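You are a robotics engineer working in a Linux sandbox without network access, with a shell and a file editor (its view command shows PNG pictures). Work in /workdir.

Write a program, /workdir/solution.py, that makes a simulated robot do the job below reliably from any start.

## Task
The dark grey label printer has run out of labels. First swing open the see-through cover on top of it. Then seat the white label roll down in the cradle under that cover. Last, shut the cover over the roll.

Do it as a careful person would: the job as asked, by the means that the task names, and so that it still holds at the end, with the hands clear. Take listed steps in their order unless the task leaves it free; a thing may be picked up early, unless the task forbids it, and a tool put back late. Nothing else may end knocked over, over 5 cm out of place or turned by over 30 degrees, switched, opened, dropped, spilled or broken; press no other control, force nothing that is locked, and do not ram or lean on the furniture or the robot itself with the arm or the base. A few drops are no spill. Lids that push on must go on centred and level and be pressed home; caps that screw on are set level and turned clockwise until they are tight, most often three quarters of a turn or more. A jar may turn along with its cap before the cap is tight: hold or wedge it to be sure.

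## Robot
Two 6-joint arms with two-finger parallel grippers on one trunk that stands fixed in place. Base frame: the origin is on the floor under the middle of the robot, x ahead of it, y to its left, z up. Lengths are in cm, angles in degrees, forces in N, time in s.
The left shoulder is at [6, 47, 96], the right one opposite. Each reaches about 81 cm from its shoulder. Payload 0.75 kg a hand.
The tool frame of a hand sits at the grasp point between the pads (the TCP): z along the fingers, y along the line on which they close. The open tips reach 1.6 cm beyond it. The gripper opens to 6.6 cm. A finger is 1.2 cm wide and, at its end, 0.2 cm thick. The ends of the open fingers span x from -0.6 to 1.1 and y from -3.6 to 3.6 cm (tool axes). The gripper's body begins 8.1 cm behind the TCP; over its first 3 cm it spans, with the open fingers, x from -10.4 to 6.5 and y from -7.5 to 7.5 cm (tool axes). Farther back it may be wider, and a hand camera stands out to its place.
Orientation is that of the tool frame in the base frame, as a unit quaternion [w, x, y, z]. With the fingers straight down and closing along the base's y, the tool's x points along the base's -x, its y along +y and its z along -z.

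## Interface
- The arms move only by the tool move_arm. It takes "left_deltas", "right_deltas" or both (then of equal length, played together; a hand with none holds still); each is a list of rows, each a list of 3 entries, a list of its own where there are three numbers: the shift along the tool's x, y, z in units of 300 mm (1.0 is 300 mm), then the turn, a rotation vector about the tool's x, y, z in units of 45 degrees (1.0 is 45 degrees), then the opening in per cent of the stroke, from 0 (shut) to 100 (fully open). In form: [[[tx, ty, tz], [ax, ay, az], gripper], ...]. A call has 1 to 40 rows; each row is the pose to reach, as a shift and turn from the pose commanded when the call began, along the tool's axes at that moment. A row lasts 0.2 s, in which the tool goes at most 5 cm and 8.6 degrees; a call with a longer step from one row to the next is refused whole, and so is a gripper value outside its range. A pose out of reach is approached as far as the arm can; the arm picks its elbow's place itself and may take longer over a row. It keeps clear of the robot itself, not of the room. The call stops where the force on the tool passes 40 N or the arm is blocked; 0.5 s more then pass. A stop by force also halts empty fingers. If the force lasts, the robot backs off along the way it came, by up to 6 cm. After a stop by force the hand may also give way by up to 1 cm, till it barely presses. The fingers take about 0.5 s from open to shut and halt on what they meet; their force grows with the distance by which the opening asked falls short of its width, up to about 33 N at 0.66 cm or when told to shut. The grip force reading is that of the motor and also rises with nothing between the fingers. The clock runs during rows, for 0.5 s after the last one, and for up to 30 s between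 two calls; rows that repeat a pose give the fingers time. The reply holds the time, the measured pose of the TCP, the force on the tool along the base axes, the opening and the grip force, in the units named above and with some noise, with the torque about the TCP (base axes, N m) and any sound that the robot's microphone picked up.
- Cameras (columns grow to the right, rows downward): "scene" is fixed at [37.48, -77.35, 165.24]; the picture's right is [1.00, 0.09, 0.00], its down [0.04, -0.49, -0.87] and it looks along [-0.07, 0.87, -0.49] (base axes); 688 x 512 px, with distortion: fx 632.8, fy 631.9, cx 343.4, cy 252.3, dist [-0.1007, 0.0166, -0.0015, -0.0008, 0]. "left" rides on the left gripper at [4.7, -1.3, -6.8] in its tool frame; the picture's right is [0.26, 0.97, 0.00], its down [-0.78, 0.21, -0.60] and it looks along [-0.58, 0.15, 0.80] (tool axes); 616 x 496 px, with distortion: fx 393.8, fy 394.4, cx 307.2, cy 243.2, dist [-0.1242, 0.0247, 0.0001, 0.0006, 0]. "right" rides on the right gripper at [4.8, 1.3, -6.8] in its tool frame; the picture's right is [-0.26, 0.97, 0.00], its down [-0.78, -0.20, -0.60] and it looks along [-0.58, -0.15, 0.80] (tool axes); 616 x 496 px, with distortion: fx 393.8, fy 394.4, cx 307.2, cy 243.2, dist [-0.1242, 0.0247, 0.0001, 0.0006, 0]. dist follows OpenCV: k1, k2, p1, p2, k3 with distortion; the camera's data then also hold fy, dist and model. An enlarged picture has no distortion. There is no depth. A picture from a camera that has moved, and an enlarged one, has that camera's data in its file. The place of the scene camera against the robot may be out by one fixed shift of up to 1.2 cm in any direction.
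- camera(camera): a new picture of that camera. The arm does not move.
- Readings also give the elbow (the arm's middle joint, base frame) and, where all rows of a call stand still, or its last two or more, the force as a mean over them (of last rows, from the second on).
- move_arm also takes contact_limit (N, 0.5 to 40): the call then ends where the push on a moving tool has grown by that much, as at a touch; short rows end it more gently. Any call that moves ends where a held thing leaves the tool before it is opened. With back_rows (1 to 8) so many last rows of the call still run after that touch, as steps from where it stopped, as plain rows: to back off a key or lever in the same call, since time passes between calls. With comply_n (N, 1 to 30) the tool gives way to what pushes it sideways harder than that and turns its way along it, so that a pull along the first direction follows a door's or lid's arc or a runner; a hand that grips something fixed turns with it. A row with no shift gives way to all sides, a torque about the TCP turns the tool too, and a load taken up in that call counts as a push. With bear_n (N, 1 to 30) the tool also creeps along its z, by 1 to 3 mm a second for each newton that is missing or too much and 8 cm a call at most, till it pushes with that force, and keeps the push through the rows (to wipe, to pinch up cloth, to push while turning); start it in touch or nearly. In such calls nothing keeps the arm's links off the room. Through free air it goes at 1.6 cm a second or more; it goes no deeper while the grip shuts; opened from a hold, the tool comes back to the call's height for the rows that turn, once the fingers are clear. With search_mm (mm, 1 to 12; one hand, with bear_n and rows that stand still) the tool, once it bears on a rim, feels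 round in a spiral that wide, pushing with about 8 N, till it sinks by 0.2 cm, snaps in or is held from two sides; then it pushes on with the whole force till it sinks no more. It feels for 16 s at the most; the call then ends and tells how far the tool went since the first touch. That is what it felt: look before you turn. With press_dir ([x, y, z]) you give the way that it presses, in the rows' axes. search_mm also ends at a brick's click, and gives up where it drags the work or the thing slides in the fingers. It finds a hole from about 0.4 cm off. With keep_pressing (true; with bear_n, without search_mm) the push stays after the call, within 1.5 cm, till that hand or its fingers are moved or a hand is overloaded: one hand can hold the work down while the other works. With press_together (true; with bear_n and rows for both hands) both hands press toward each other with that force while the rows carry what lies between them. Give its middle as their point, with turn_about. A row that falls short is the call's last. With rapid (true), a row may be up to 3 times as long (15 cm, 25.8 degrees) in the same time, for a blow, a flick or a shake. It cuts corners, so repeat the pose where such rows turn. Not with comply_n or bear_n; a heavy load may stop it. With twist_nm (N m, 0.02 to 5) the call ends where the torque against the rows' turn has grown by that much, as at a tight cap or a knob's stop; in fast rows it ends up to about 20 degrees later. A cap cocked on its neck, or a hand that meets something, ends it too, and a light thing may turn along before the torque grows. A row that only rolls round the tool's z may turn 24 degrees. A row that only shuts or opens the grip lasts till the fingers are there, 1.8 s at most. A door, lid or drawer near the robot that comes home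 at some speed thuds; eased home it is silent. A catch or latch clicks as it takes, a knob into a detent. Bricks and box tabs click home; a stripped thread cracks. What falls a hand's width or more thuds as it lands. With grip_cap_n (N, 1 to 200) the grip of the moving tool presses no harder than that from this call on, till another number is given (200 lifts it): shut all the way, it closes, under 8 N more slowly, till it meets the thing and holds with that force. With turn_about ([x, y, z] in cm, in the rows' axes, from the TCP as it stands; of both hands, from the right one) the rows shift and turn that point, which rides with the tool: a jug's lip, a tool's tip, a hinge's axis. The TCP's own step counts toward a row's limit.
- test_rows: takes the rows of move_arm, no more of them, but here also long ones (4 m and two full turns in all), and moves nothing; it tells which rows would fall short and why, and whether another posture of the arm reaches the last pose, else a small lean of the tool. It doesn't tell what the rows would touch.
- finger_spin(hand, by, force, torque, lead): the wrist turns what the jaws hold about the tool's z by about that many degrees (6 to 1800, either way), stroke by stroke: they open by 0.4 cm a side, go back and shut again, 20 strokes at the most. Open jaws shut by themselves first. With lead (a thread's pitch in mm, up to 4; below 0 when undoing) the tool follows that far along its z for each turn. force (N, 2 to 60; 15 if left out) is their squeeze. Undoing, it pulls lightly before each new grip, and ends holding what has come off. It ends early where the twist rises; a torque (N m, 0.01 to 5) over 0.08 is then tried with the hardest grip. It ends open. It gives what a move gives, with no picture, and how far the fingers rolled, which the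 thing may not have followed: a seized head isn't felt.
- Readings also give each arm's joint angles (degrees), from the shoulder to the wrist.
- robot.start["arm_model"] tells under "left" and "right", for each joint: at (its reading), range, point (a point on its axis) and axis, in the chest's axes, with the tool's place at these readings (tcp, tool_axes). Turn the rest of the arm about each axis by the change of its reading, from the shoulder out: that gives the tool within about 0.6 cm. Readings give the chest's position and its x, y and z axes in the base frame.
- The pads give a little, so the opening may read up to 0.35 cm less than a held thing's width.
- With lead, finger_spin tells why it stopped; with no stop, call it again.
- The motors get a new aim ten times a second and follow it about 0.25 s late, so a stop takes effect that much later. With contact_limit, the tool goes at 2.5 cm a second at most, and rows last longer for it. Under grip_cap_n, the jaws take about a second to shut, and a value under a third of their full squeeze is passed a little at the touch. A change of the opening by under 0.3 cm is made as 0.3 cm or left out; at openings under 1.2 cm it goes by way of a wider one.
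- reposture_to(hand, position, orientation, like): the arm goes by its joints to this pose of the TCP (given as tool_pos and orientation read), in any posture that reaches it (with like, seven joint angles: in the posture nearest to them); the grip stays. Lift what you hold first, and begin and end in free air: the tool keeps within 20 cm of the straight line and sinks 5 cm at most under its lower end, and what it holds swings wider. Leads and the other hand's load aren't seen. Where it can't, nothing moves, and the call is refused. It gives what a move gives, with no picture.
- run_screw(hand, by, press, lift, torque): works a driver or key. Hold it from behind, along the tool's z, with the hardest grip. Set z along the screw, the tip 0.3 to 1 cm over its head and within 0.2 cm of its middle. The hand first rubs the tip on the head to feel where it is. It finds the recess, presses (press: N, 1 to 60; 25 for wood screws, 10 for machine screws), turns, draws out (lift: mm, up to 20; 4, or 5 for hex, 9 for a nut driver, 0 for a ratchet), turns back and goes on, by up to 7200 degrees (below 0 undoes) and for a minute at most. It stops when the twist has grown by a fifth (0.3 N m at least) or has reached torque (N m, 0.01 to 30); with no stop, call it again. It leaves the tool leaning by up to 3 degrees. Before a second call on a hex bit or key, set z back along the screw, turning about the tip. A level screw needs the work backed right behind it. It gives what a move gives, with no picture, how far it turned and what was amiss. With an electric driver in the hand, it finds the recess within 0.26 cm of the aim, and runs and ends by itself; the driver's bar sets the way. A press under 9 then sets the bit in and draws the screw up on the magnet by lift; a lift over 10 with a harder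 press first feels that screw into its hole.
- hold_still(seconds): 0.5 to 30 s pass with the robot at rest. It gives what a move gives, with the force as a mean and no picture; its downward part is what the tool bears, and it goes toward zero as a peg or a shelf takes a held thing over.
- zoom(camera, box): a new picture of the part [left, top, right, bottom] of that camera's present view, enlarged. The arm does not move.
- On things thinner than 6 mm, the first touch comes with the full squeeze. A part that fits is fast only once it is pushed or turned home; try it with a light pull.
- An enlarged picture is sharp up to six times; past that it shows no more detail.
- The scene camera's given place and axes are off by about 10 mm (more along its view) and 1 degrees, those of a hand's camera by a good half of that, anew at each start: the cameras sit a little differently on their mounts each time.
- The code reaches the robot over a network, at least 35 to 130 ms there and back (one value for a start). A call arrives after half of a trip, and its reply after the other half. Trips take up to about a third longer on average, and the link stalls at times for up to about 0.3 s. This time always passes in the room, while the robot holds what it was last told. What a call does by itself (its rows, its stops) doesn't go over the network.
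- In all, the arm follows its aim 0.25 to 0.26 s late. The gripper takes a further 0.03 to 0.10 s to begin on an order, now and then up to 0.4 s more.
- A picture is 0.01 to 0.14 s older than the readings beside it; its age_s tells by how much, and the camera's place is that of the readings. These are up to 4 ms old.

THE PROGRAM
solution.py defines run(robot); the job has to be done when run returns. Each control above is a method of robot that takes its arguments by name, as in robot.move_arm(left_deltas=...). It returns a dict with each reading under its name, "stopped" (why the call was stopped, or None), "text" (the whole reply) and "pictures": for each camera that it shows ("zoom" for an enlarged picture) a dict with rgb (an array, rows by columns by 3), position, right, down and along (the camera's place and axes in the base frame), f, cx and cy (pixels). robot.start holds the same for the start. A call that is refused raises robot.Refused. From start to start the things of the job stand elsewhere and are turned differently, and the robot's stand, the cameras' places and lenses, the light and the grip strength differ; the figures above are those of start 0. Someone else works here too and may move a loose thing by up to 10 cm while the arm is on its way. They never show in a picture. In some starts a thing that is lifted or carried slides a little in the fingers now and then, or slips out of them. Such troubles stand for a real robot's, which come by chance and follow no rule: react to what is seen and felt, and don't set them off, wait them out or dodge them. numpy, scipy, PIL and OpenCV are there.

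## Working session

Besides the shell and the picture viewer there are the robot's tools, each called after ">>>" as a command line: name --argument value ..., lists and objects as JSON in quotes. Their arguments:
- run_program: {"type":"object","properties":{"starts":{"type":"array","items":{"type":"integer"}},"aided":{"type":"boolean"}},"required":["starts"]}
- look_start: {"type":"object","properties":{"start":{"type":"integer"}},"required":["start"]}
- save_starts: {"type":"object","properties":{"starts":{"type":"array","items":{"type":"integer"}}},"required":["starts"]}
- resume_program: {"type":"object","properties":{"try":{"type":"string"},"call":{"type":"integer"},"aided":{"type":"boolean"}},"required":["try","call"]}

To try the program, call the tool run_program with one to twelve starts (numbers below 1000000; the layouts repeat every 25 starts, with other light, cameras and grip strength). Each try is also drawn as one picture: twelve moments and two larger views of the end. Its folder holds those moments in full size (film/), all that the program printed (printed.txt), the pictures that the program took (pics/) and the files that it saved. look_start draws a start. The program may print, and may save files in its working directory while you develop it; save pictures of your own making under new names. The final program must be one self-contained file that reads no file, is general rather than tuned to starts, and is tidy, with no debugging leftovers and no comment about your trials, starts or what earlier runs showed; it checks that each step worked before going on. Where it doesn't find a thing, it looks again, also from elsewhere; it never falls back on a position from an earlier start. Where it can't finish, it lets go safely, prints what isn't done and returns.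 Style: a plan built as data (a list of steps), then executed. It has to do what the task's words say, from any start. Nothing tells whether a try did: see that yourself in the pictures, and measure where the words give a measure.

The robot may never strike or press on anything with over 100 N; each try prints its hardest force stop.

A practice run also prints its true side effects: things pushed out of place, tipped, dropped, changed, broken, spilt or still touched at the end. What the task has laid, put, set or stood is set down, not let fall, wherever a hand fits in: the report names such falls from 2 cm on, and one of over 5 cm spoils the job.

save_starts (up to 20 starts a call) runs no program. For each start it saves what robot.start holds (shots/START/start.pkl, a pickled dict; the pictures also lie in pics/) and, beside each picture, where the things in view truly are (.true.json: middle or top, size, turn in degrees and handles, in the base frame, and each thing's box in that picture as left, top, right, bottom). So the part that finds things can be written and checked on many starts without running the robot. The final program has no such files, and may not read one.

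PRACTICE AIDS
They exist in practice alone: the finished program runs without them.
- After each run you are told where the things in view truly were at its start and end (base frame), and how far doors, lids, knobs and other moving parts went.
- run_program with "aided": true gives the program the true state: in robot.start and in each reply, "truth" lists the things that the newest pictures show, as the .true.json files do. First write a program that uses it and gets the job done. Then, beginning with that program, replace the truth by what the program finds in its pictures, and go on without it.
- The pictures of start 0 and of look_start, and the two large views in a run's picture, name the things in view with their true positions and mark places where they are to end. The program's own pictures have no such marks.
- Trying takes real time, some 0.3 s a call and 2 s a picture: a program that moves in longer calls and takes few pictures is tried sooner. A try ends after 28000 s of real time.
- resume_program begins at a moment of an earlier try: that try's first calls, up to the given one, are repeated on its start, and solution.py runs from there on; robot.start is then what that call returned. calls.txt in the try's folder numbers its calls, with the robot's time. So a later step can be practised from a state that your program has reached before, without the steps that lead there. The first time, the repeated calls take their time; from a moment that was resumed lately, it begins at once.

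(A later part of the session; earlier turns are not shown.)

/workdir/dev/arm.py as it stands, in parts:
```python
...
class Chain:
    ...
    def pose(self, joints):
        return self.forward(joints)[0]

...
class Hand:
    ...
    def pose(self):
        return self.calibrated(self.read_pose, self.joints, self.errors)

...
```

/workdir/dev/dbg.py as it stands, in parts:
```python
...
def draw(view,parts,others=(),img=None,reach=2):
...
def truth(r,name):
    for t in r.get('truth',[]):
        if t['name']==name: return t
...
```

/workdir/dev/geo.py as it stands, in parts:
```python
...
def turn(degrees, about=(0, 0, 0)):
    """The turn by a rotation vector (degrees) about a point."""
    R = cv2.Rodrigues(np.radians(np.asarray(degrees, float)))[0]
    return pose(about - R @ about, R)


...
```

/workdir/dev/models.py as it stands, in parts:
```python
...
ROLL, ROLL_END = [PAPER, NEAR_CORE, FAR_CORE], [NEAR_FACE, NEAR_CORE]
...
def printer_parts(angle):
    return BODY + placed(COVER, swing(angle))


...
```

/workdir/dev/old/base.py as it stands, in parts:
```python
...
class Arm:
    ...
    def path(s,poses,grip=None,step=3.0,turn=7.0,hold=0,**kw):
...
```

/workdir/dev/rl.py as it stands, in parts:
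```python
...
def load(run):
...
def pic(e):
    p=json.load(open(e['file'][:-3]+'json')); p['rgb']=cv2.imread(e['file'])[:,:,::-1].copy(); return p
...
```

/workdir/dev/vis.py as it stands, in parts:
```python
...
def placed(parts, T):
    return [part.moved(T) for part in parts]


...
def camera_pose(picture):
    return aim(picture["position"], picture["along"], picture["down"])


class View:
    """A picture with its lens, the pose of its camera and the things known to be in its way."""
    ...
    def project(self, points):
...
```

```bash
cd /workdir/dev && cat job.py
```

```text
from arm import *
from see import *

# ---------------------------------------------------------------- where the hand goes

# Looks: the camera's place, what it looks at and the way of the tool's y, in the printer's frame.
SURVEY = [
    ((-7, 28, 20), (0, 11, 0), (1, 0.3, 0)),
    ((-15, 17, 21), (0, 10, 0), (0.4, 1, 0)),
    ((-22, 12, 22), (0, 10, 0), (0, -1, 0)),
    ((-22, 3, 17), (0, 10, 2), (0, -1, 0)),
    ((-21, 14, 13), (0, 10, 2), (0, -0.6, 1)),
    ((-22, 14, 16), (0, 10, 0), (0, 1, 0)),
]
AT_CRADLE = (-20, 11, 14), (0, 6, 2), (0, 1, 0)

# Looks over the whole work area, from the bench's level under the robot's middle.
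OVERVIEWS = [
    ((28, 22, 36), (40, 20, 0), (0, 1, 0)),
    ((28, 45, 36), (38, 48, 0), (0, 1, 0)),
    ((26, 12, 34), (38, -8, 0), (1, 0.6, 0)),
]

TILT = turn(-17 * X)  # the roll goes in on a slant from the front, which keeps the gripper off the open cover
ENTRY = 4.6  # how far up that slant the roll is just over the cheeks
ASKEW = [pose(SEAT + (0, 0, 1.8)) @ turn(pitch * Y) for pitch in (-38, 38)]  # the roll with one end on a cheek


def crank(angle, out=0.0):
    """The fingers, from the side, in the corner under the cover's top and front."""
    T = aim((-3.9, 7.65, 5.3), heading(-3), Z)
    T = swing(angle) @ turn(10 * X, T[:3, 3]) @ T
    return turn(-0.2 * angle * Z, T[:3, 3]) @ T @ pose((0, 0, -1.6 - out))


def pin(angle, out=0.0):
    """The shut fingers, from the side, against the outside of the cover's top."""
    tip = apply(swing(angle), (-3.7, 8.0, 7.9))
    return aim(tip, heading(-3 - 0.25 * angle, 5), Z) @ pose((-0.35, 0, -1.6 - out))


def thumb(height):
    """The shut fingers over the front of the cover's top."""
    return aim((0, 8.6, 7 + height), heading(-45, 45), Z) @ pose((-0.35, 0, -1.6))


def grasp(lean):
    """The tool in the roll's frame: the pads on its sides by its middle, the wrist toward its near end."""
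    return aim((-0.2, 0, 0.5), heading(0, 90 - lean), Y)


def with_top(roll, up):
    """The same roll, its frame turned about the axis so that z is as near to this direction as can be."""
    axis = roll[:3, 0]
    return aim(roll[:3, 3], up - axis * (up @ axis), np.cross(up, axis))


# ---------------------------------------------------------------- the job

class Job:
    """What is known of the things, and the steps that deal with them."""

    def __init__(self, robot):
        self.robot, self.hand = robot, Hand(robot, "left")
        self.scene_fix = np.eye(4)  # from the scene camera's given pose to its true one
        self.bench = BENCH_GUESS
        self.printer, self.angle = None, 0.0
        self.surveyed = self.inspected = self.seated = False
        self.roll = None  # its pose where it rests
        self.grip = None  # its pose in the tool's frame while it is held
        self.free_spot = None  # where it lay on the bench

    # Getting about

    def printer_parts(self):
        return [] if self.printer is None else placed(printer_parts(self.angle), self.printer)

    def room(self, points, things):
        """The function that tells how far these points of the hand are from the bench and the things."""
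        def at(T):
            moved = apply(T, points)
            return min([moved[:, 2].min() - self.bench] + [part.distance(moved).min() for part in things])
        return at

    def travel(self, goal, opening=None):
        self.hand.opening = self.hand.opening if opening is None else opening
        points, things = hand_points(max(self.hand.width, self.hand.opening)), self.printer_parts()
        if self.grip is not None:
            points = np.vstack([points, apply(self.grip, PAPER.corners[::3])])
        elif self.roll is not None:
            things.append(PAPER.moved(self.roll))
        self.hand.travel(goal, self.room(points, things))

    def strain(self, poses):
        """How awkward the worst of these tool poses is, or inf if one is out of reach or has no room."""
        points = hand_points(STROKE)
        room, worst = self.room(points, self.printer_parts()), 0.0
        for T in poses:
            joints = self.hand.joints_for(T) if room(T) > 0.1 else None
            if joints is None or joints[2] < 25:
                return np.inf
            stretched = max(0, 45 - joints[2]) / 10
            past_printer = max(0, apply(T, points)[:, 0].max() - self.printer[0, 3] - 9) / 2
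            worst = max(worst, stretched + past_printer)
        return worst

    def easiest(self, options):
        """Of (cost, choice, tool poses) options, the choice with the least cost and strain."""
        least, best = np.inf, None
        for cost, choice, poses in sorted(options, key=lambda option: option[0]):
            if cost < least and (total := cost + self.strain(poses)) < least:
                least, best = total, choice
        if best is None:
            raise Trouble("the hand has no room or reach there")
        return best

    # Looking

    def scene_view(self):
        picture = self.robot.camera(camera="scene")["pictures"]["scene"]
        return View(picture, self.scene_fix @ camera_pose(picture))

    def wide_views(self):
        """The scene camera's view, then the hand's from one place after another."""
        yield self.scene_view()
        for look in OVERVIEWS:
            self.travel(pose(self.bench * Z) @ self.hand.looking(*look), STROKE)
            yield self.hand.view()
            yield self.scene_view()

    def find_printer(self):
        for view in self.wide_views():
            T = scan_for_printer(view, self.bench, self.angle)
            if T is not None:
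                self.printer = upright(T)
                return
        raise Trouble("the printer is nowhere to be seen")

    def survey(self):
        """Looks at the printer from several sides, which tells both its place and the arm's errors."""
        hand, parts = self.hand, printer_parts(self.angle)
        pictures, sightings = [], []
        for look in SURVEY:
            self.travel(self.printer @ hand.looking(*look), STROKE)
            pictures.append(hand.picture())
            view = hand.view(pictures[-1])
            T, share = fit(view, parts, self.printer, UNCALIBRATED)
            note("survey", share)
            if share > 0.6:
                self.printer = self.printer if sightings else upright(T, SEAT)
                sightings.append((hand.read_pose, hand.joints, self.printer @ inv(T) @ view.pose))
        hand.find_mount(pictures)
        if len(sightings) < 5 or hand.calibrate(sightings) > 0.3:
            self.printer = None
            raise Trouble("the looks at the printer don't agree")
        self.bench = self.printer[2, 3] - PRINTER_HEIGHT
        T, share = fit(self.scene_view(), parts, self.printer, ON_BENCH)
        note("scene fix", share)
        if share > 0.5:
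            self.scene_fix = self.printer @ inv(T) @ self.scene_fix
        self.surveyed = True

    def inspect(self):
        """Measures the printer's place, the cover's angle and whether the roll sits in the cradle."""
        self.travel(self.printer @ self.hand.looking(*AT_CRADLE), STROKE)
        view = self.hand.view()
        seat = self.printer @ pose(SEAT)
        around = [PAPER.moved(seat)] if self.seated else []
        T = search(view, printer_parts(self.angle), self.printer, UNCALIBRATED, around)[0]
        T = best_fit(view, BODY, [self.printer, T], UNCALIBRATED, 0.85, others=around)[0]
        angle, cover_share = cover_angle(view, T)
        T, share = refine([view], printer_parts(angle), T, UNCALIBRATED, around, reaches=(4, 3, 2))
        note("inspect", share, apply(inv(self.printer) @ T, SEAT) - SEAT, turn_of(inv(self.printer) @ T), "cover", angle, cover_share)
        if share < 0.55 or cover_share < 0.35:
            self.printer = None
            raise Trouble("the printer is not where it was")
        view.pose = upright(T, SEAT) @ inv(T) @ view.pose
        self.printer, self.angle, self.inspected = upright(T, SEAT), angle, True
        if angle > 60:
            self.look_into_cradle(view)

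    def look_into_cradle(self, view):
        view.others += self.printer_parts()
        T, merit = match_roll(view, [self.printer @ guess for guess in [pose(SEAT), *ASKEW]], ROLL_NEAR)
        lies = inv(self.printer) @ T
        note("cradle", merit, lies[:3, 3] - SEAT, lies[:3, 0])
        self.roll = T if merit > 0.9 else None
        self.seated = merit > 0.9 and np.linalg.norm(lies[:3, 3] - SEAT) < 0.6 and abs(lies[0, 0]) > 0.993

    def check_printer_stays(self):
        view, parts = self.scene_view(), printer_parts(self.angle)
        T, score = search(view, parts, self.printer, SHOVED)
        here = Outline(view, placed(parts, self.printer)).score(STILL)[0]
        note("stays", here, score, gap(T, self.printer)[0])
        if score > max(0.45, here + 0.15) and gap(T @ pose(SEAT), self.printer @ pose(SEAT))[0] > 0.8:
            self.printer = upright(T)
            raise Trouble("the printer has been moved")

    def find_roll(self):
        for view in self.wide_views():
            view.others += self.printer_parts()
            spots = [*white_spots(view, self.bench), *white_spots(view, self.printer[2, 3])]
            found = [match_roll(view, resting_poses(spot), ROLL_NEAR) for spot in spots]
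            found = [(T, merit) for T, merit in found if merit > 1.1 and self.could_rest(T)]
            note("find", [(T[:3, 3].round(1), round(merit, 2)) for T, merit in found])
            if found:
                self.roll = max(found, key=lambda row: row[1])[0]
                return
        raise Trouble("the roll is nowhere to be seen")

    def could_rest(self, roll):
        """Whether the roll would be on the bench or on the printer, not in the air."""
        over_printer = BODY[0].distance(apply(inv(self.printer), roll[:3, 3]) * (1, 1, 0) - Z) < 3
        return over_printer or roll[2, 3] < self.bench + ROLL_HALF + 2

    def look_at_roll(self, spread):
        view = self.hand.view()
        view.others += self.printer_parts()
        T, merit = match_roll(view, [self.roll], spread)
        note("roll", merit, apply(inv(self.roll), T[:3, 3]), turn_of(inv(self.roll) @ T))
        if merit < 0.9:
            raise Trouble("the roll is not where it was")
        self.roll = with_top(T, self.roll[:3, 2])

    def look_at_grip(self):
        """Measures how the roll sits in the fingers; gives how far its lower rim has shifted along its axis."""
        hand, before = self.hand, self.grip
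        view = View(hand.picture(), hand.mount, finger_parts(hand.width))
        square = aim(before[:3, 3] * (1, 0, 1), before[:3, 2] * (1, 0, 1), Y)
        guesses = scattered(square, (0, 12, 0, 0.5, 0, 0.7), 50)
        T, share = best_fit(view, ROLL_END, guesses, IN_FINGERS, 0.85, reaches=(40, 20, 10, 5, 3))
        note("grip", hand.width, share, apply(inv(before), T[:3, 3]), turn_of(inv(before) @ T))
        if share < 0.5 or hand.width < 5.5:
            raise Trouble("the roll is not properly in the fingers")
        self.grip = with_top(T, np.cross(T[:3, 0], Y))
        return abs(apply(inv(before) @ self.grip, -ROLL_RADIUS * Z)[0])

    # The cover

    def reach_under_cover(self):
        def at(out):
            return self.printer @ crank(self.angle, out)

        if gap(self.hand.pose, at(0))[0] > 1.5:
            self.travel(at(8), 0)
            self.check_printer_stays()
            self.hand.approach(at(3), at(0)[:3, 2], (0.25, 0.25, 0.5))
            self.hand.approach(at(0), at(0)[:3, 2], (0.2, 0.15, 0.25))

    def unlatch(self):
        """Spreads the fingers between the cradle's cheek and the cover, so that the printer itself stays down."""
        hand = self.hand
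        self.reach_under_cover()
        hand.set_fingers(0.7, 1.0, 1.3, 1.65, 2.0, 2.3)
        if hand.width < 1.6:
            hand.follow([self.printer @ crank(12)], 0.4, free=False)
        note("pry", hand.width)
        if hand.width < 1.6:
            raise Trouble("the cover's catch holds")
        self.angle = 6.0
        hand.set_fingers(0)

    def swing_open(self):
        self.reach_under_cover()
        arc = [crank(angle) for angle in np.linspace(self.angle + 4, 96, 18)]
        self.hand.follow([self.printer @ T for T in arc + [crank(88), crank(88, 8)]], 0.7, free=False)
        self.angle = 90.0
        self.inspect()

    def swing_down(self):
        hand, behind = self.hand, self.angle + 9
        self.travel(self.printer @ pin(behind, 7), 0)
        self.check_printer_stays()
        hand.approach(self.printer @ pin(behind, 3), (self.printer @ pin(behind))[:3, 2], (0.5, 0.5, 0.6))
        arc = [pin(angle) for angle in np.linspace(behind, 5, 19)]
        hand.follow([self.printer @ T for T in arc + [pose(3 * Z) @ pin(5, 4)]], 0.7, free=False)
        self.angle = 7.0
        self.inspect()

    def press_home(self):
        """Presses a little harder each time till the catch clicks."""
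        hand = self.hand
        self.travel(self.printer @ thumb(7), 0)
        self.check_printer_stays()
        hand.approach(self.printer @ thumb(3), -Z, (0.4, 0.4, 0.4))
        hand.follow([self.printer @ thumb(0)], 0.5, free=False)
        for _ in range(10):
            if hand.reply.get("heard") == "click" or np.linalg.norm(hand.reading("contact_force")) > 37:
                break
            hand.send([pose(-0.4 * Z) @ hand.command, pose(-0.8 * Z) @ hand.command])
            note("press", (inv(self.printer) @ hand.pose)[:3, 3] - thumb(0)[:3, 3], hand.reading("contact_force"))
        hand.send(between(hand.command, [pose(5 * Z) @ hand.read_pose], 1.5, 7))
        self.angle = 0.0
        self.inspect()

    # The roll

    def choose_grasp(self):
        """Turns the roll's frame toward the easiest grasp; gives that grasp's lean."""
        hand, middle = self.hand, self.roll[:3, 3]
        outward = unit((middle - hand.chain.points[1]) * (1, 1, 0))
        lying = with_top(self.roll, Z if abs(self.roll[2, 0]) < 0.9 else -outward)
        options = []
        for end, spin, lean in itertools.product((0, 180), (0, -17, 17, -35, 35), (35, 25, 15, 45, 55, 0)):
            roll = lying @ turn(end * Z) @ turn(spin * X)
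            T = roll @ grasp(lean)
            cost = abs(spin) / 15 + abs(lean - 35) / 10 - roll[:3, 0] @ outward
            options.append((cost, (roll, lean), [T, T @ pose(-5.5 * Z), hand.facing(T, middle, 18)]))
        self.roll, lean = self.easiest(options)
        return lean

    def pick_up(self):
        hand = self.hand
        for _ in range(2):
            hold = grasp(self.choose_grasp())
            look = hand.facing(self.roll @ hold, self.roll[:3, 3], 18)
            distance, angle = gap(hand.pose, look)
            if distance > 4 or angle > 15:
                self.travel(look, STROKE)
                self.look_at_roll(ROLL_ABOUT)
        if self.roll[2, 3] < self.bench + ROLL_HALF + 1:
            self.free_spot = self.roll[:2, 3]
        way = (self.roll @ hold)[:3, 2]
        hand.approach(self.roll @ hold @ pose(-5.5 * Z), way, (0.5, 0.4, 0.6))
        self.look_at_roll(ROLL_NEAR)
        hand.approach(self.roll @ hold @ pose(-2.8 * Z), way, (0.25, 0.12, 0.4))
        hand.follow([self.roll @ hold], 0.6)
        note("at grasp", apply(inv(self.roll @ hold), hand.pose[:3, 3]))
        self.grip = inv(hand.pose) @ self.roll
        self.look_at_grip()
        hand.set_fingers(0)
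        self.look_at_grip()
        self.roll = None
        hand.follow([pose(apply(TILT, 5 * Z)) @ hand.pose], 1.0)

    def over_seat(self, height):
        """The tool's pose that has the held roll this far up the slant from its seat."""
        return self.printer @ pose(SEAT) @ TILT @ pose(height * Z) @ inv(self.grip)

    def held_roll(self):
        """The held roll's pose in the printer's frame."""
        return inv(self.printer) @ self.hand.pose @ self.grip

    def check_seatable(self):
        if self.strain([self.over_seat(0), self.over_seat(ENTRY)]) == np.inf:
            raise Trouble("the roll sits too askew in the fingers")

    def enter_cradle(self):
        """Lines the roll up over the cheeks and dips it in; tells whether both its ends have passed them."""
        hand, down = self.hand, -(self.printer @ TILT)[:3, 2]
        for _ in range(5):
            self.check_seatable()
            hand.follow([self.over_seat(ENTRY + 1.5), self.over_seat(ENTRY)], 0.8)
            self.look_at_grip()
            rims = apply(self.held_roll(), box((-ROLL_HALF, ROLL_HALF), (0,), (-ROLL_RADIUS,)))
            note("  entry", rims.mean(0), turn_of(self.held_roll())[1:])
            if abs(rims[:, 0].mean()) < 0.1 and np.ptp(rims[:, 2]) < 0.3:
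                break
        hand.follow([self.over_seat(ENTRY - 1.5)], 0.5, free=False)
        self.look_at_grip()
        rims = apply(self.held_roll(), box((-ROLL_HALF, ROLL_HALF), (0,), (-ROLL_RADIUS,)))
        note("  dipped", rims.ravel())
        return rims[:, 2].max() < CHEEK_TOP - 0.25

    def seat_roll(self):
        hand = self.hand
        self.look_at_grip()
        self.check_seatable()
        self.travel(pose(self.printer[:3, :3] @ (-4, 3, 0)) @ self.over_seat(8))
        self.check_printer_stays()
        self.look_at_grip()
        for _ in range(3):
            if self.enter_cradle():
                hand.follow([self.over_seat(0.05)], 0.5, free=False)
                note("  down", self.held_roll()[:3, 3] - SEAT)
                self.release(self.printer @ TILT)
                return self.inspect()
            hand.follow([pose(2.5 * Z) @ hand.pose], free=False)
            self.look_at_grip()
        raise Trouble("the roll doesn't go in between the cheeks")

    def release(self, frame):
        """Opens the fingers and rises along the frame's z."""
        hand = self.hand
        self.roll, self.grip = hand.pose @ self.grip, None
        hand.set_fingers(6.3, STROKE)
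        hand.follow([pose(6 * frame[:3, 2]) @ hand.pose], 0.8, free=False)

    def lay_down(self):
        """Lays the held roll on the bench where there was room for it."""
        place = (*self.free_spot, self.bench + ROLL_RADIUS)
        options = []
        for yaw in range(-180, 180, 30):
            T = pose(place) @ turn(yaw * Z) @ inv(self.grip)
            options.append((abs(yaw) / 60, T, [T, pose(6 * Z) @ T]))
        T = self.easiest(options)
        self.travel(pose(6 * Z) @ T)
        self.hand.approach(pose(2 * Z) @ T, -Z, (0.5, 0.5, 0.5))
        self.hand.follow([pose(-0.1 * Z) @ T], 0.5, free=False)
        self.release(np.eye(4))

    def recover(self):
        """Backs off, puts down what is held and forgets what may have changed."""
        hand = self.hand
        self.inspected = False
        if self.grip is not None and 5.5 < hand.width and hand.opening < 5.5:
            hand.follow([pose(apply(TILT, 5 * Z)) @ hand.pose], free=False)
            self.lay_down()
        else:
            self.grip = None
            hand.follow([hand.pose @ pose(-6 * Z)], free=False)
        self.roll = self.roll if self.seated else None


# ---------------------------------------------------------------- the plan

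Step = collections.namedtuple("Step", "what act done tries")

PLAN = [
    Step("find the printer", Job.find_printer, lambda job: job.printer is not None, 4),
    Step("calibrate the arm on the printer", Job.survey, lambda job: job.surveyed, 3),
    Step("look at the cover and the cradle", Job.inspect, lambda job: job.inspected, 15),
    Step("free the cover from its catch", Job.unlatch, lambda job: job.angle > 4 or job.seated, 4),
    Step("swing the cover open", Job.swing_open, lambda job: job.angle > 85 or job.seated, 4),
    Step("find the roll", Job.find_roll, lambda job: job.roll is not None or job.grip is not None, 8),
    Step("pick up the roll", Job.pick_up, lambda job: job.grip is not None or job.seated, 8),
    Step("seat the roll in the cradle", Job.seat_roll, lambda job: job.seated, 6),
    Step("swing the cover down", Job.swing_down, lambda job: job.angle < 12, 4),
    Step("press the cover shut", Job.press_home, lambda job: job.angle < 0.8, 4),
]


def run(robot):
    """Always does the first step of the plan whose result is not seen yet."""
    job, tried = Job(robot), collections.Counter()
    while left := [step for step in PLAN if not step.done(job)]:
        step = left[0]
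        if tried[step] == step.tries:
            print("Not done: " + "; ".join(step.what for step in left) + ".")
            return
        tried[step] += 1
        try:
            step.act(job)
        except (Trouble, robot.Refused) as trouble:
            print(f"Could not {step.what}: {trouble}")
            job.recover()
    print("The roll is seated and the cover is shut over it.")
```

```bash
cd /workdir/dev && cat dbg.py tail.py mkd.sh mk.sh rl.py; ls /workdir /workdir/runs
```

```text
from models import *
import pickle
np.set_printoptions(precision=2, suppress=True, linewidth=200)
def draw(view,parts,others=(),img=None,reach=2):
    im=view.smooth.astype(np.uint8).copy() if img is None else img
    o=Outline(view,parts,others)
    if not len(o.points): return im
    off,n,f=o.find_edges(reach); p0=view.project(o.points); px=p0+off[:,None]*n
    for a,b,k in zip(p0,px,f):
        ok=k and np.linalg.norm(a-b)<1.2
        cv2.circle(im,tuple(int(round(v*8)) for v in a),8,(0,255,0) if ok else (255,0,255),-1,cv2.LINE_AA,3)
    return im
def truth(r,name):
    for t in r.get('truth',[]):
        if t['name']==name: return t
def tool_pose(r,side):
    w,x,y,z=r[side+'_orientation']
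    return pose(r[side+'_tool_pos'],Rotation.from_quat([x,y,z,w]).as_matrix())
def show(h,tag=''):
    r=h.reply;k=h.side+'_'; H=h.read_pose
    q=h.chain.solve(h.command,h.joints)[0]
    print(tag,'t',r['time_s'],'pos',h.pose[:3,3],'lag',h.command[:3,3]-H[:3,3],'dq',q-h.joints,'F',r[k+'contact_force'],'w',r[k+'gripper_width'],r[k+'finger_force'],'stop',r['stopped'])
NOTES=[]
def note(*a):
    s=' '.join(('%.2f'%x if isinstance(x,(float,np.floating)) else str(x)) for x in a)
    NOTES.append(s); LOG.append(dict(kind='note',text=s))
LOG=[]
class Logged:
    def __init__(self,robot):
        self.robot=robot; self.start=robot.start; self.Refused=robot.Refused; self.n=0; self.job=None
        LOG.append(dict(kind='start',n=0,reply={k:v for k,v in robot.start.items() if k!='pictures'}))
    def mark(self,name,job):
        self.job=job; t=''
        if 'truth' in self.start and self.n>5:
            r=self.camera(camera='scene'); t=brief(r)
        note('--',name,'call',self.n,t)
    def __getattr__(self,name):
        def call(**kw):
            r=getattr(self.robot,name)(**kw); self.n+=1
            e=dict(kind=name,n=self.n,kw=kw,reply={k:v for k,v in r.items() if k not in('pictures','arm_model')})
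            j=self.job
            if j is not None:
                h=j.hand
                e['state']=dict(errors=h.errors.copy(),mount=h.mount.copy(),command=h.command.copy(),lags=h.lags.copy(),printer=j.printer,angle=j.angle,roll=j.roll,grip=j.grip,scene_fix=j.scene_fix)
            LOG.append(e)
            if r.get('stopped') or r.get('heard'): note('!!',self.n,r.get('stopped'),r.get('heard'))
            return r
        return call
    def save(self):
        pickle.dump(LOG,open('log.pkl','wb')); open('notes.txt','w').write('\n'.join(NOTES)+'\n')

def brief(r):
    c,p,o=truth(r,'label printer roll cover'),truth(r,'label printer'),truth(r,'label roll')
    return 'T: cover %s printer %s roll %s'%(c and c['now'],p and (p['centre'][:2],p['yaw']),o and (o['centre'],o['yaw'],o['tilt']))


def marked(step):
    def act(job):
        job.robot.mark(step.act.__name__, job)
        try:
            step.act(job)
        except Trouble as t:
            note('TROUBLE', t); raise
    return step._replace(act=act)
PLAN = [marked(s) for s in PLAN]
plain_run = run
def run(robot):
    r = Logged(robot)
    try:
        plain_run(r)
    finally:
        r.mark('end', r.job); r.save()
#!/bin/bash
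cd /workdir/dev; ./mk.sh geo.py vis.py models.py see.py dbg.py arm.py job.py $1 tail.py; python3 -m py_compile ../solution.py
#!/bin/bash
cd /workdir/dev; cat "$@" | grep -v '^from \(geo\|vis\|models\|arm\|dbg\|job\|see\) import' > ../solution.py
from job import *
import glob,json,os
def load(run):
    log=pickle.load(open(f'../runs/{run}/log.pkl','rb'))
    calls=[e for e in log if e['kind'] not in('note',)]
    shots=[e for e in calls if e['kind'] in('camera','zoom')]
    files=[f for f in sorted(glob.glob(f'../runs/{run}/pics/*.png')) if not os.path.basename(f).startswith('000')]
    assert len(files)==len(shots),(len(files),len(shots))
    for e,f in zip(shots,files): e['file']=f; e['cam']=e['kw']['camera']
    step=''
    for e in log:
        if e['kind']=='note' and e['text'].startswith('--'): step=e['text'].split()[1]
        e['step']=step
    return log,calls,shots
def pic(e):
    p=json.load(open(e['file'][:-3]+'json')); p['rgb']=cv2.imread(e['file'])[:,:,::-1].copy(); return p
class Fake: pass
def hand_at(run,calls,e):
    r=Fake(); r.start=dict(calls[0]['reply'],pictures={'left':json.load(open(f'../runs/{run}/pics/000_left.json'))})
    h=Hand(r,'left'); h.reply=[c for c in calls if c['n']<=e['n'] and 'left_tool_pos' in c['reply']][-1]['reply']; s=e.get('state')
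    if s: h.errors,h.mount,h.command,h.lags=s['errors'],s['mount'],s['command'],s['lags']
    return h
/workdir:
__pycache__
dev
mont.py
pics
runs
shots
solution.py
start0
summ.py
v

/workdir/runs:
002_start0
003_start0
003_start15
003_start16
003_start3
003_start6
003_start8
004_start8
005_start1
006_start0
006_start15
006_start4
006_start8
007_start8
008_start8
009_start0
009_start15
009_start8
010_start8
011_start8
012_start8
013_start0
013_start8
014_start1
014_start10
014_start11
014_start2
014_start3
014_start4
014_start5
014_start6
014_start7
014_start9
```

>>> run_program --starts '[1,2,3,10]' --aided true

```text
start 1: the program ran to its end; ended at 172 s after 88 calls; force stops 0; side effects: none; picture: runs/015_start1/film.png
truly, at the start (base frame, cm): label printer roll cover middle [48.0, 6.1, 104.2], turned to -0.0 degrees (shut 0.0, open 90.0); label roll middle [35.7, 30.7, 93.1], turned -27.0 degrees; label printer roll cradle top [48.0, 4.8, 98.5], turned -180.0 degrees; label printer print button middle [43.5, 13.5, 98.8], slid to -0.0 (shut 0.0, open 0.4); label printer product dial middle [52.2, 13.0, 99.6], turned to 0.0 degrees (shut 0.0, open 120.0); label printer middle [48.0, 11.7, 96.2], turned -180.0 degrees; label printer cord middle [53.3, -2.1, 92.0]
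truly, at the end (base frame, cm): label printer roll cover middle [48.1, -5.0, 105.3], turned to 87.9 degrees (shut 0.0, open 90.0); label roll middle [35.7, 30.7, 93.1], turned -27.0 degrees; label printer print button middle [43.5, 13.5, 98.9], slid to -0.0 (shut 0.0, open 0.4); label printer middle [48.0, 11.7, 96.2], turned -180.0 degrees; label printer product dial middle [52.2, 13.0, 99.6], turned to 0.0 degrees (shut 0.0, open 120.0); label printer cord middle [53.3, -2.1, 92.0]; wax marker middle [61.2, -12.3, 91.3], turned -158.0 degrees; label printer plug middle [69.9, -3.0, 92.1], turned -90.0 degrees
truly, parts that move: label printer roll cover turns from 0 (shut) to 90 (open) degrees: -0 at the start, -0 to 87.9 on the way, 87.9 at the end; label printer print button slides from 0 (shut) to 4 (open) mm: -0 at the start, -0 to -0 on the way, -0 at the end; label printer product dial turns from 0 (shut) to 120 (open) degrees: 0 at the start, 0 to 0 on the way, 0 at the end; briquette press ram slides from -2 (shut) to 50 (open) mm: 0 at the start, 0 to 0 on the way, 0 at the end; wipes tub lid turns from 0 (shut) to 120 (open) degrees: -0 at the start, -0 to -0 on the way, -0 at the end
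Could not pick up the roll: the hand has no room or reach there
Could not pick up the roll: the hand has no room or reach there
Could not pick up the roll: the hand has no room or reach there
Could not pick up the roll: the hand has no room or reach there
Could not pick up the roll: the hand has no room or reach there
Could not pick up the roll: the hand has no room or reach there
Could not pick up the roll: the hand has no room or reach there
Could not pick up the roll: the hand has no room or reach there
Not done: find the roll; pick up the roll; seat the roll in the cradle; swing the cover down; press the cover shut.

start 2: the program ran to its end; ended at 198 s after 83 calls; force stops 0; side effects: none; picture: runs/015_start2/film.png
truly, at the start (base frame, cm): label printer roll cover middle [48.0, 1.1, 104.2], turned to -0.0 degrees (shut 0.0, open 90.0); label roll middle [35.9, 37.1, 93.1], turned 127.0 degrees; label printer product dial middle [52.2, 8.0, 99.6], turned to 0.0 degrees (shut 0.0, open 120.0); label printer middle [48.0, 6.7, 96.2], turned -180.0 degrees
truly, at the end (base frame, cm): label printer roll cover middle [48.0, 1.1, 104.2], turned to -0.0 degrees (shut 0.0, open 90.0); label roll middle [48.1, -0.1, 101.6], turned -180.0 degrees; label printer print button middle [43.5, 8.4, 98.9], slid to -0.0 (shut 0.0, open 0.4); label printer middle [48.0, 6.7, 96.2], turned -180.0 degrees; label printer product dial middle [52.2, 8.0, 99.6], turned to 0.0 degrees (shut 0.0, open 120.0); label printer cord middle [53.3, -7.1, 92.0]; wax marker middle [61.2, -17.3, 91.3], turned -158.0 degrees; label printer plug middle [69.9, -8.0, 92.1], turned -90.0 degrees
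truly, parts that move: label printer roll cover turns from 0 (shut) to 90 (open) degrees: -0 at the start, -0 to 87.1 on the way, -0 at the end; label printer product dial turns from 0 (shut) to 120 (open) degrees: 0 at the start, 0 to 0 on the way, 0 at the end; briquette press ram slides from -2 (shut) to 50 (open) mm: 0 at the start, 0 to 0 on the way, 0 at the end; label printer print button slides from 0 (shut) to 4 (open) mm: -0 at the start, -0 to -0 on the way, -0 at the end; wipes tub lid turns from 0 (shut) to 120 (open) degrees: -0 at the start, -0 to -0 on the way, -0 at the end
The roll is seated and the cover is shut over it.

start 3: the program ran to its end; ended at 196 s after 96 calls; force stops 0; side effects: none; picture: runs/015_start3/film.png
truly, at the start (base frame, cm): label printer roll cover middle [48.0, 6.1, 104.2], turned to -0.0 degrees (shut 0.0, open 90.0); label roll middle [43.9, 44.0, 93.1], turned 59.0 degrees; label printer roll cradle top [48.0, 4.8, 98.5], turned -180.0 degrees; label printer print button middle [43.5, 13.5, 98.8], slid to -0.0 (shut 0.0, open 0.4); label printer product dial middle [52.2, 13.0, 99.6], turned to 0.0 degrees (shut 0.0, open 120.0); label printer middle [48.0, 11.7, 96.2], turned -180.0 degrees; label printer cord middle [53.3, -2.1, 92.0]
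truly, at the end (base frame, cm): label printer roll cover middle [48.0, 6.2, 104.2], turned to -0.0 degrees (shut 0.0, open 90.0); label roll middle [47.8, 4.9, 101.6], turned 0.0 degrees; label printer roll cradle top [48.0, 4.8, 98.5], turned 180.0 degrees; label printer print button middle [43.5, 13.5, 98.9], slid to -0.0 (shut 0.0, open 0.4); label printer middle [48.0, 11.8, 96.2], turned 180.0 degrees; label printer product dial middle [52.2, 13.0, 99.6], turned to 0.0 degrees (shut 0.0, open 120.0); label printer cord middle [53.3, -2.1, 92.0]; wax marker middle [61.2, -12.3, 91.3], turned -158.0 degrees; label printer plug middle [69.9, -3.0, 92.1], turned -90.0 degrees
truly, parts that move: label printer roll cover turns from 0 (shut) to 90 (open) degrees: -0 at the start, -0 to 88 on the way, -0 at the end; label printer print button slides from 0 (shut) to 4 (open) mm: -0 at the start, -0 to -0 on the way, -0 at the end; label printer product dial turns from 0 (shut) to 120 (open) degrees: 0 at the start, 0 to 0 on the way, 0 at the end; briquette press ram slides from -2 (shut) to 50 (open) mm: 0 at the start, 0 to 0 on the way, 0 at the end; wipes tub lid turns from 0 (shut) to 120 (open) degrees: -0 at the start, -0 to -0 on the way, -0 at the end
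The roll is seated and the cover is shut over it.

start 10: the program ran to its end; ended at 190 s after 81 calls; force stops 0; side effects: none; picture: runs/015_start10/film.png
truly, at the start (base frame, cm): label printer roll cover middle [43.0, 6.1, 104.2], turned to -0.0 degrees (shut 0.0, open 90.0); label roll middle [43.3, 41.8, 93.1], turned 113.0 degrees; label printer print button middle [38.5, 13.5, 98.8], slid to -0.0 (shut 0.0, open 0.4); label printer product dial middle [47.2, 13.0, 99.6], turned to 0.0 degrees (shut 0.0, open 120.0); label printer middle [43.0, 11.7, 96.2], turned -180.0 degrees; folded newspaper middle [69.7, -34.5, 114.9], turned -90.0 degrees; folded newspaper middle [69.8, -35.0, 112.7], turned 88.0 degrees; rumpled newspaper middle [69.0, -56.5, 104.6], turned -90.0 degrees; folded newspaper middle [69.8, -34.9, 110.5], turned -92.0 degrees; rumpled newspaper middle [70.0, -34.5, 116.9], turned -87.0 degrees; folded newspaper middle [69.5, -56.6, 101.8], turned -90.0 degrees; label printer cord middle [48.3, -2.1, 92.0]; folded newspaper middle [70.1, -34.9, 106.2], turned -88.0 degrees; folded newspaper middle [70.4, -34.1, 108.4], turned 90.0 degrees; folded newspaper middle [69.6, -57.1, 99.6], turned -88.0 degrees; folded newspaper middle [70.3, -34.3, 104.0], turned -92.0 degrees
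truly, at the end (base frame, cm): label printer roll cover middle [43.0, 6.1, 104.2], turned to -0.0 degrees (shut 0.0, open 90.0); label roll middle [43.0, 4.8, 101.6], turned -180.0 degrees; label printer print button middle [38.5, 13.5, 98.9], slid to -0.0 (shut 0.0, open 0.4); label printer product dial middle [47.2, 13.0, 99.6], turned to 0.0 degrees (shut 0.0, open 120.0); label printer middle [43.0, 11.7, 96.2], turned -180.0 degrees; label printer cord middle [48.4, -2.1, 92.0]; wax marker middle [56.2, -12.3, 91.3], turned -158.0 degrees; label printer plug middle [64.9, -3.0, 92.1], turned -90.0 degrees; folded newspaper middle [69.7, -34.5, 114.9], turned -90.0 degrees; folded newspaper middle [69.8, -35.0, 112.7], turned 88.0 degrees; rumpled newspaper middle [69.0, -56.5, 104.6], turned -90.0 degrees; folded newspaper middle [69.8, -34.9, 110.5], turned -92.0 degrees; rumpled newspaper middle [70.0, -34.5, 116.9], turned -87.0 degrees; folded newspaper middle [69.5, -56.6, 101.8], turned -90.0 degrees; folded newspaper middle [70.1, -34.9, 106.2], turned -88.0 degrees; folded newspaper middle [70.4, -34.1, 108.4], turned 90.0 degrees
truly, parts that move: label printer roll cover turns from 0 (shut) to 90 (open) degrees: -0 at the start, -0 to 88.4 on the way, -0 at the end; label printer print button slides from 0 (shut) to 4 (open) mm: -0 at the start, -0 to -0 on the way, -0 at the end; label printer product dial turns from 0 (shut) to 120 (open) degrees: 0 at the start, 0 to 0 on the way, 0 at the end; briquette press ram slides from -2 (shut) to 50 (open) mm: 0 at the start, 0 to 0 on the way, 0 at the end; wipes tub lid turns from 0 (shut) to 120 (open) degrees: -0 at the start, -0 to -0 on the way, -0 at the end
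The roll is seated and the cover is shut over it.
```

```bash
cd /workdir/runs && cat 015_start1/notes.txt | cut -c1-220 | head -70
```

```text
-- find_printer call 0 
-- survey call 1 
survey 0.88
survey 0.85
survey 0.95
survey 0.87
survey 0.88
survey 0.87
mount 0.98 [ 0.24 -0.33  0.43] [0.42 0.14 0.51]
calibration [0.02 0.06 0.04 0.08 0.05 0.05] [ 0.24  0.26  0.25 -0.95 -0.65 -0.9 ]
scene fix 0.94
-- inspect call 16 T: cover -0.0 printer ([48.0, 11.7], -180.0) roll ([35.7, 30.7, 93.1], -27.0, 0)
inspect 0.91 [0.04 0.01 0.  ] [-0.01 -0.02 -0.01] cover 0.07 0.80
-- unlatch call 19 T: cover -0.0 printer ([48.0, 11.7], -180.0) roll ([35.7, 30.7, 93.1], -27.0, 0)
stays 0.79 0.80 0.06
  approach [0.04 0.14 0.17] [0.19 0.25 0.03]
  approach [-0.04 -0.15  0.  ] [ 0.15 -0.02  0.23]
pry 1.92
-- swing_open call 26 T: cover 6.5 printer ([48.0, 11.7], -180.0) roll ([35.7, 30.7, 93.1], -27.0, 0)
inspect 0.93 [ 0.02 -0.02  0.05] [ 0.05 -0.01  0.03] cover 87.84 0.85
cradle 0.18 [-0.29 -0.2   2.9 ] [ 0.75 -0.23 -0.62]
-- find_roll call 32 T: cover 87.9 printer ([48.0, 11.7], -180.0) roll ([35.7, 30.7, 93.1], -27.0, 0)
find [(array([35. , 30.5, 93. ]), np.float64(1.42)), (array([ 51.8,  10.4, 101.6]), np.float64(1.51)), (array([ 51.8,  11. , 100.7]), np.float64(1.66))]
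-- pick_up call 34 T: cover 87.9 printer ([48.0, 11.7], -180.0) roll ([35.7, 30.7, 93.1], -27.0, 0)
TROUBLE the hand has no room or reach there
-- inspect call 36 T: cover 87.9 printer ([48.0, 11.7], -180.0) roll ([35.7, 30.7, 93.1], -27.0, 0)
inspect 0.93 [-0.02  0.04 -0.04] [0.03 0.1  0.07] cover 87.88 0.84
cradle 0.16 [-0.5   0.58  2.35] [ 0.72 -0.07 -0.69]
-- find_roll call 39 T: cover 87.9 printer ([48.0, 11.7], -180.0) roll ([35.7, 30.7, 93.1], -27.0, 0)
find [(array([35. , 30.5, 93. ]), np.float64(1.41)), (array([ 51.3,  11. , 100.9]), np.float64(1.46)), (array([ 51.8,  10.9, 100.8]), np.float64(1.57))]
-- pick_up call 41 T: cover 87.9 printer ([48.0, 11.7], -180.0) roll ([35.7, 30.7, 93.1], -27.0, 0)
TROUBLE the hand has no room or reach there
-- inspect call 43 T: cover 87.9 printer ([48.0, 11.7], -180.0) roll ([35.7, 30.7, 93.1], -27.0, 0)
inspect 0.93 [-0.   -0.04  0.02] [ 0.08  0.05 -0.05] cover 87.87 0.85
cradle 0.21 [-0.79  0.51  3.02] [ 0.76 -0.13 -0.63]
-- find_roll call 46 T: cover 87.9 printer ([48.0, 11.7], -180.0) roll ([35.7, 30.7, 93.1], -27.0, 0)
find [(array([34.9, 30.7, 92.8]), np.float64(1.41)), (array([34.8, 31.6, 91.8]), np.float64(1.35)), (array([ 51.7,  10.3, 101.7]), np.float64(1.5)), (array([ 51.8,  11.1, 100.7]), np.float64(1.69))]
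-- pick_up call 48 T: cover 87.9 printer ([48.0, 11.7], -180.0) roll ([35.7, 30.7, 93.1], -27.0, 0)
TROUBLE the hand has no room or reach there
-- inspect call 50 T: cover 87.9 printer ([48.0, 11.7], -180.0) roll ([35.7, 30.7, 93.1], -27.0, 0)
inspect 0.93 [-0.02 -0.01 -0.01] [-0.05  0.1  -0.01] cover 88.00 0.84
cradle 0.17 [-0.17  0.2   2.98] [ 0.8  -0.14 -0.59]
-- find_roll call 53 T: cover 87.9 printer ([48.0, 11.7], -180.0) roll ([35.7, 30.7, 93.1], -27.0, 0)
find [(array([35. , 30.4, 93.1]), np.float64(1.42)), (array([ 51.7,  10.5, 101.4]), np.float64(1.49)), (array([ 51.4,  10.5, 101.4]), np.float64(1.66))]
-- pick_up call 55 T: cover 87.9 printer ([48.0, 11.7], -180.0) roll ([35.7, 30.7, 93.1], -27.0, 0)
TROUBLE the hand has no room or reach there
-- inspect call 57 T: cover 87.9 printer ([48.0, 11.7], -180.0) roll ([35.7, 30.7, 93.1], -27.0, 0)
inspect 0.93 [0.02 0.01 0.01] [ 0.03  0.03 -0.  ] cover 87.90 0.83
cradle 0.25 [-1.01 -0.57 -1.49] [ 0.99  0.1  -0.03]
-- find_roll call 60 T: cover 87.9 printer ([48.0, 11.7], -180.0) roll ([35.7, 30.7, 93.1], -27.0, 0)
find [(array([35. , 30.5, 93. ]), np.float64(1.41)), (array([ 51.8,  10.5, 101.5]), np.float64(1.46)), (array([ 51.2,  10.8, 101.1]), np.float64(1.55))]
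-- pick_up call 62 T: cover 87.9 printer ([48.0, 11.7], -180.0) roll ([35.7, 30.7, 93.1], -27.0, 0)
TROUBLE the hand has no room or reach there
-- inspect call 64 T: cover 87.9 printer ([48.0, 11.7], -180.0) roll ([35.7, 30.7, 93.1], -27.0, 0)
inspect 0.93 [-0.   -0.03 -0.  ] [-0.07  0.03 -0.07] cover 87.94 0.85
cradle 0.18 [-0.45 -0.42 -1.43] [ 1.    0.04 -0.08]
-- find_roll call 67 T: cover 87.9 printer ([48.0, 11.7], -180.0) roll ([35.7, 30.7, 93.1], -27.0, 0)
find [(array([35. , 30.4, 93. ]), np.float64(1.4)), (array([34.7, 31.8, 91.6]), np.float64(1.26)), (array([ 51.7,  10.5, 101.5]), np.float64(1.44)), (array([ 51.7,  11. , 100.8]), np.float64(1.52))]
-- pick_up call 69 T: cover 87.9 printer ([48.0, 11.7], -180.0) roll ([35.7, 30.7, 93.1], -27.0, 0)
TROUBLE the hand has no room or reach there
-- inspect call 71 T: cover 87.9 printer ([48.0, 11.7], -180.0) roll ([35.7, 30.7, 93.1], -27.0, 0)
inspect 0.93 [0.02 0.03 0.02] [ 0.01 -0.    0.09] cover 88.01 0.85
cradle 0.14 [-1.23 -0.36 -0.6 ] [ 1.    0.06 -0.05]
-- find_roll call 74 T: cover 87.9 printer ([48.0, 11.7], -180.0) roll ([35.7, 30.7, 93.1], -27.0, 0)
find [(array([35. , 30.4, 93.2]), np.float64(1.42)), (array([34.7, 32. , 91.5]), np.float64(1.37)), (array([ 51.8,  10.4, 101.7]), np.float64(1.49)), (array([ 51.8,  10.8, 101.1]), np.float64(1.32))]
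-- pick_up call 76 T: cover 87.9 printer ([48.0, 11.7], -180.0) roll ([35.7, 30.7, 93.1], -27.0, 0)
TROUBLE the hand has no room or reach there
-- inspect call 78 T: cover 87.9 printer ([48.0, 11.7], -180.0) roll ([35.7, 30.7, 93.1], -27.0, 0)
inspect 0.93 [-0.04 -0.   -0.04] [0.   0.14 0.01] cover 87.91 0.85
cradle 0.16 [-1.2  -0.55 -0.85] [ 1.    0.02 -0.06]
```

```bash
cd /workdir/runs && cat 015_start3/notes.txt | cut -c1-220
```

```text
-- find_printer call 0 
-- survey call 1 
survey 0.88
survey 0.92
survey 0.95
survey 0.90
survey 0.86
survey 0.86
mount 1.00 [ 0.02 -0.73 -0.41] [ 0.75 -0.57  0.39]
calibration [0.03 0.07 0.06 0.1  0.05 0.07] [-1.26  0.04  0.06 -0.17 -0.57 -2.25]
scene fix 0.92
-- inspect call 16 T: cover -0.0 printer ([48.0, 11.7], -180.0) roll ([43.9, 44.0, 93.1], 59.0, 0)
inspect 0.88 [ 0.01  0.01 -0.  ] [-0.11 -0.06  0.08] cover 0.07 0.73
-- unlatch call 19 T: cover -0.0 printer ([48.0, 11.7], -180.0) roll ([43.9, 44.0, 93.1], 59.0, 0)
stays 0.80 0.82 0.22
  approach [ 0.    0.15 -0.2 ] [ 0.2  -0.18  0.2 ]
  approach [-0.08 -0.05  0.02] [-0.27  0.16  0.05]
pry 2.00
-- swing_open call 26 T: cover 9.9 printer ([48.0, 11.8], 180.0) roll ([43.9, 44.0, 93.1], 59.0, 0)
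inspect 0.90 [-0.02  0.01 -0.  ] [-0.15  0.1  -0.11] cover 88.13 0.80
cradle 0.21 [-1.18 -0.44 -1.16] [ 1.    0.08 -0.05]
-- find_roll call 32 T: cover 88.0 printer ([48.0, 11.8], 180.0) roll ([43.9, 44.0, 93.1], 59.0, 0)
find [(array([42. , 43. , 94.2]), np.float64(1.21))]
-- pick_up call 34 T: cover 88.0 printer ([48.0, 11.8], 180.0) roll ([43.9, 44.0, 93.1], 59.0, 0)
roll 1.91 [ 0.85  0.2  -0.68] [-0.   -0.23 -1.  ]
  approach [-0.09 -0.14 -0.01] [ 0.23  0.27 -0.47]
roll 1.83 [0.01 0.02 0.  ] [0.   0.01 0.1 ]
  approach [0.02 0.02 0.04] [0.01 0.05 0.09]
at grasp [ 0.08 -0.07 -0.1 ]
grip 6.60 0.98 [ 0.02 -0.    0.01] [ 0.05 -0.26  0.05]
grip 6.12 0.96 [-0.01 -0.06  0.03] [ 0.    0.24 -0.02]
-- seat_roll call 45 T: cover 88.0 printer ([48.0, 11.8], 180.0) roll ([43.8, 45.4, 97.4], 59.0, 1)
grip 6.12 0.97 [-0. -0.  0.] [-0.   -0.08 -0.01]
stays 0.74 0.75 0.09
grip 6.12 1.00 [-0.01  0.   -0.36] [-0.   -0.51  0.08]
grip 6.12 1.00 [ 0. -0. -0.] [ 0.    0.02 -0.01]
  entry [0.32 5.39 4.51] [-0.41 -0.14]
grip 6.12 1.00 [-0. -0. -0.] [ 0.  0. -0.]
  entry [-0.16  5.16  4.27] [0.29 0.19]
grip 6.12 1.00 [-0. -0. -0.] [ 0.  0. -0.]
  entry [0.01 5.33 4.21] [ 0.28 -0.4 ]
grip 6.12 1.00 [-0.  0. -0.] [0.   0.   0.01]
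  dipped [-3.93  4.88  3.61  4.07  4.88  3.7 ]
grip 6.12 1.00 [ 0. -0.  0.] [ 0.   -0.02 -0.01]
grip 6.12 1.00 [-0.  0. -0.] [0.   0.01 0.01]
  entry [0.22 5.25 4.45] [-0.45  0.32]
grip 6.12 1.00 [ 0.  0. -0.] [0. 0. 0.]
  entry [-0.01  5.22  4.79] [-0.09 -0.19]
grip 6.12 1.00 [-0.  0. -0.] [ 0.    0.01 -0.  ]
  dipped [-4.08  4.8   3.58  3.92  4.81  3.61]
  down [-0.17  0.06  0.46]
inspect 0.82 [ 0.01 -0.04  0.01] [-0.06  0.02 -0.09] cover 87.84 0.76
cradle 1.71 [-0.16  0.06 -0.02] [ 1. -0.  0.]
-- swing_down call 71 T: cover 88.0 printer ([48.0, 11.8], 180.0) roll ([47.8, 4.9, 101.6], 0.0, 18)
stays 0.66 0.67 0.15
  approach [ 0.19 -0.17 -0.06] [ 0.41  0.1  -0.11]
inspect 0.86 [ 0.    0.06 -0.03] [-0.02 -0.08  0.13] cover 2.66 0.69
-- press_home call 79 T: cover 2.6 printer ([48.0, 11.8], 180.0) roll ([47.8, 4.9, 101.6], 0.0, 18)
stays 0.79 0.82 0.25
  approach [0.06 0.14 0.01] [ 0.14 -0.19  0.02]
press [-0.06  0.07  0.5 ] [11.5 -8.6 10.1]
press [-0.07  0.09  0.45] [ 9.4 -7.8 13.1]
press [-0.07  0.09  0.41] [ 7.5 -6.1 14.8]
press [-0.07  0.14  0.36] [ 8.5 -6.3 18.3]
press [-0.04  0.1   0.33] [ 2.1 -1.7 21.6]
press [0.04 0.12 0.15] [ 4.3 -0.4 23.4]
!! 91 None click
press [0.1  0.1  0.01] [ 4.7 -3.1 29. ]
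inspect 0.87 [ 0.04 -0.   -0.01] [-0.02 -0.04 -0.  ] cover 0.08 0.72
-- end call 96 T: cover -0.0 printer ([48.0, 11.8], 180.0) roll ([47.8, 4.9, 101.6], 0.0, 18)
```

```bash
cd /workdir/dev && export OMP_NUM_THREADS=1 && cat ../mont.py && cat > b1.py <<'E'
from rl import *
import sys
sys.path.insert(0,'..')
from mont import sheet
ims=[]
for run in ('015_start1','015_start3','015_start2','015_start10'):
    log,calls,shots=load(run)
    e=[s for s in shots if s['step']=='find_roll' and s['cam']=='scene'][-1]
    p=pic(e); s=e['state']
    v=View(p,s['scene_fix']@camera_pose(p),placed(printer_parts(s['angle']),s['printer']))
    r=truth(e['reply'],'label roll')
    T=pose(r['centre'])@turn(r['yaw']*Z)
    im=draw(v,placed(ROLL,T),img=p['rgb'].copy())
    c=v.project(np.array([42,22,96.])).astype(int)
    x0=int(np.clip(c[0]-130,0,688-260));y0=int(np.clip(c[1]-100,0,512-200))
    ims.append(cv2.resize(im[y0:y0+200,x0:x0+260],None,fx=3,fy=3,interpolation=cv2.INTER_CUBIC))
cv2.imwrite('../v/a.png',np.vstack([np.hstack(ims[:2]),np.hstack(ims[2:])])[:,:,::-1])
E
python3 b1.py
```

```text
import sys,pickle,numpy as np,cv2
def sheet(ims,cols,out,scale=1.0):
    ims=[cv2.resize(i,None,fx=scale,fy=scale,interpolation=cv2.INTER_AREA) if scale!=1 else i for i in ims]
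    h=max(i.shape[0] for i in ims);w=max(i.shape[1] for i in ims)
    rows=(len(ims)+cols-1)//cols
    S=np.zeros((rows*h,cols*w,3),np.uint8)
    for k,i in enumerate(ims):
        S[k//cols*h:k//cols*h+i.shape[0],k%cols*w:k%cols*w+i.shape[1]]=i
    cv2.imwrite(out,S[:,:,::-1])
if __name__=='__main__':
    for g in range(0,20,6):
        ims=[]
        for s in range(g,min(g+6,20)):
            d=pickle.load(open(f'shots/{s}/start.pkl','rb'))
            i=d['pictures']['scene']['rgb'].copy()
            cv2.putText(i,str(s),(10,30),0,1,(255,255,0),2)
            ims.append(i)
        sheet(ims,3,f'v/scene{g}.png')
```

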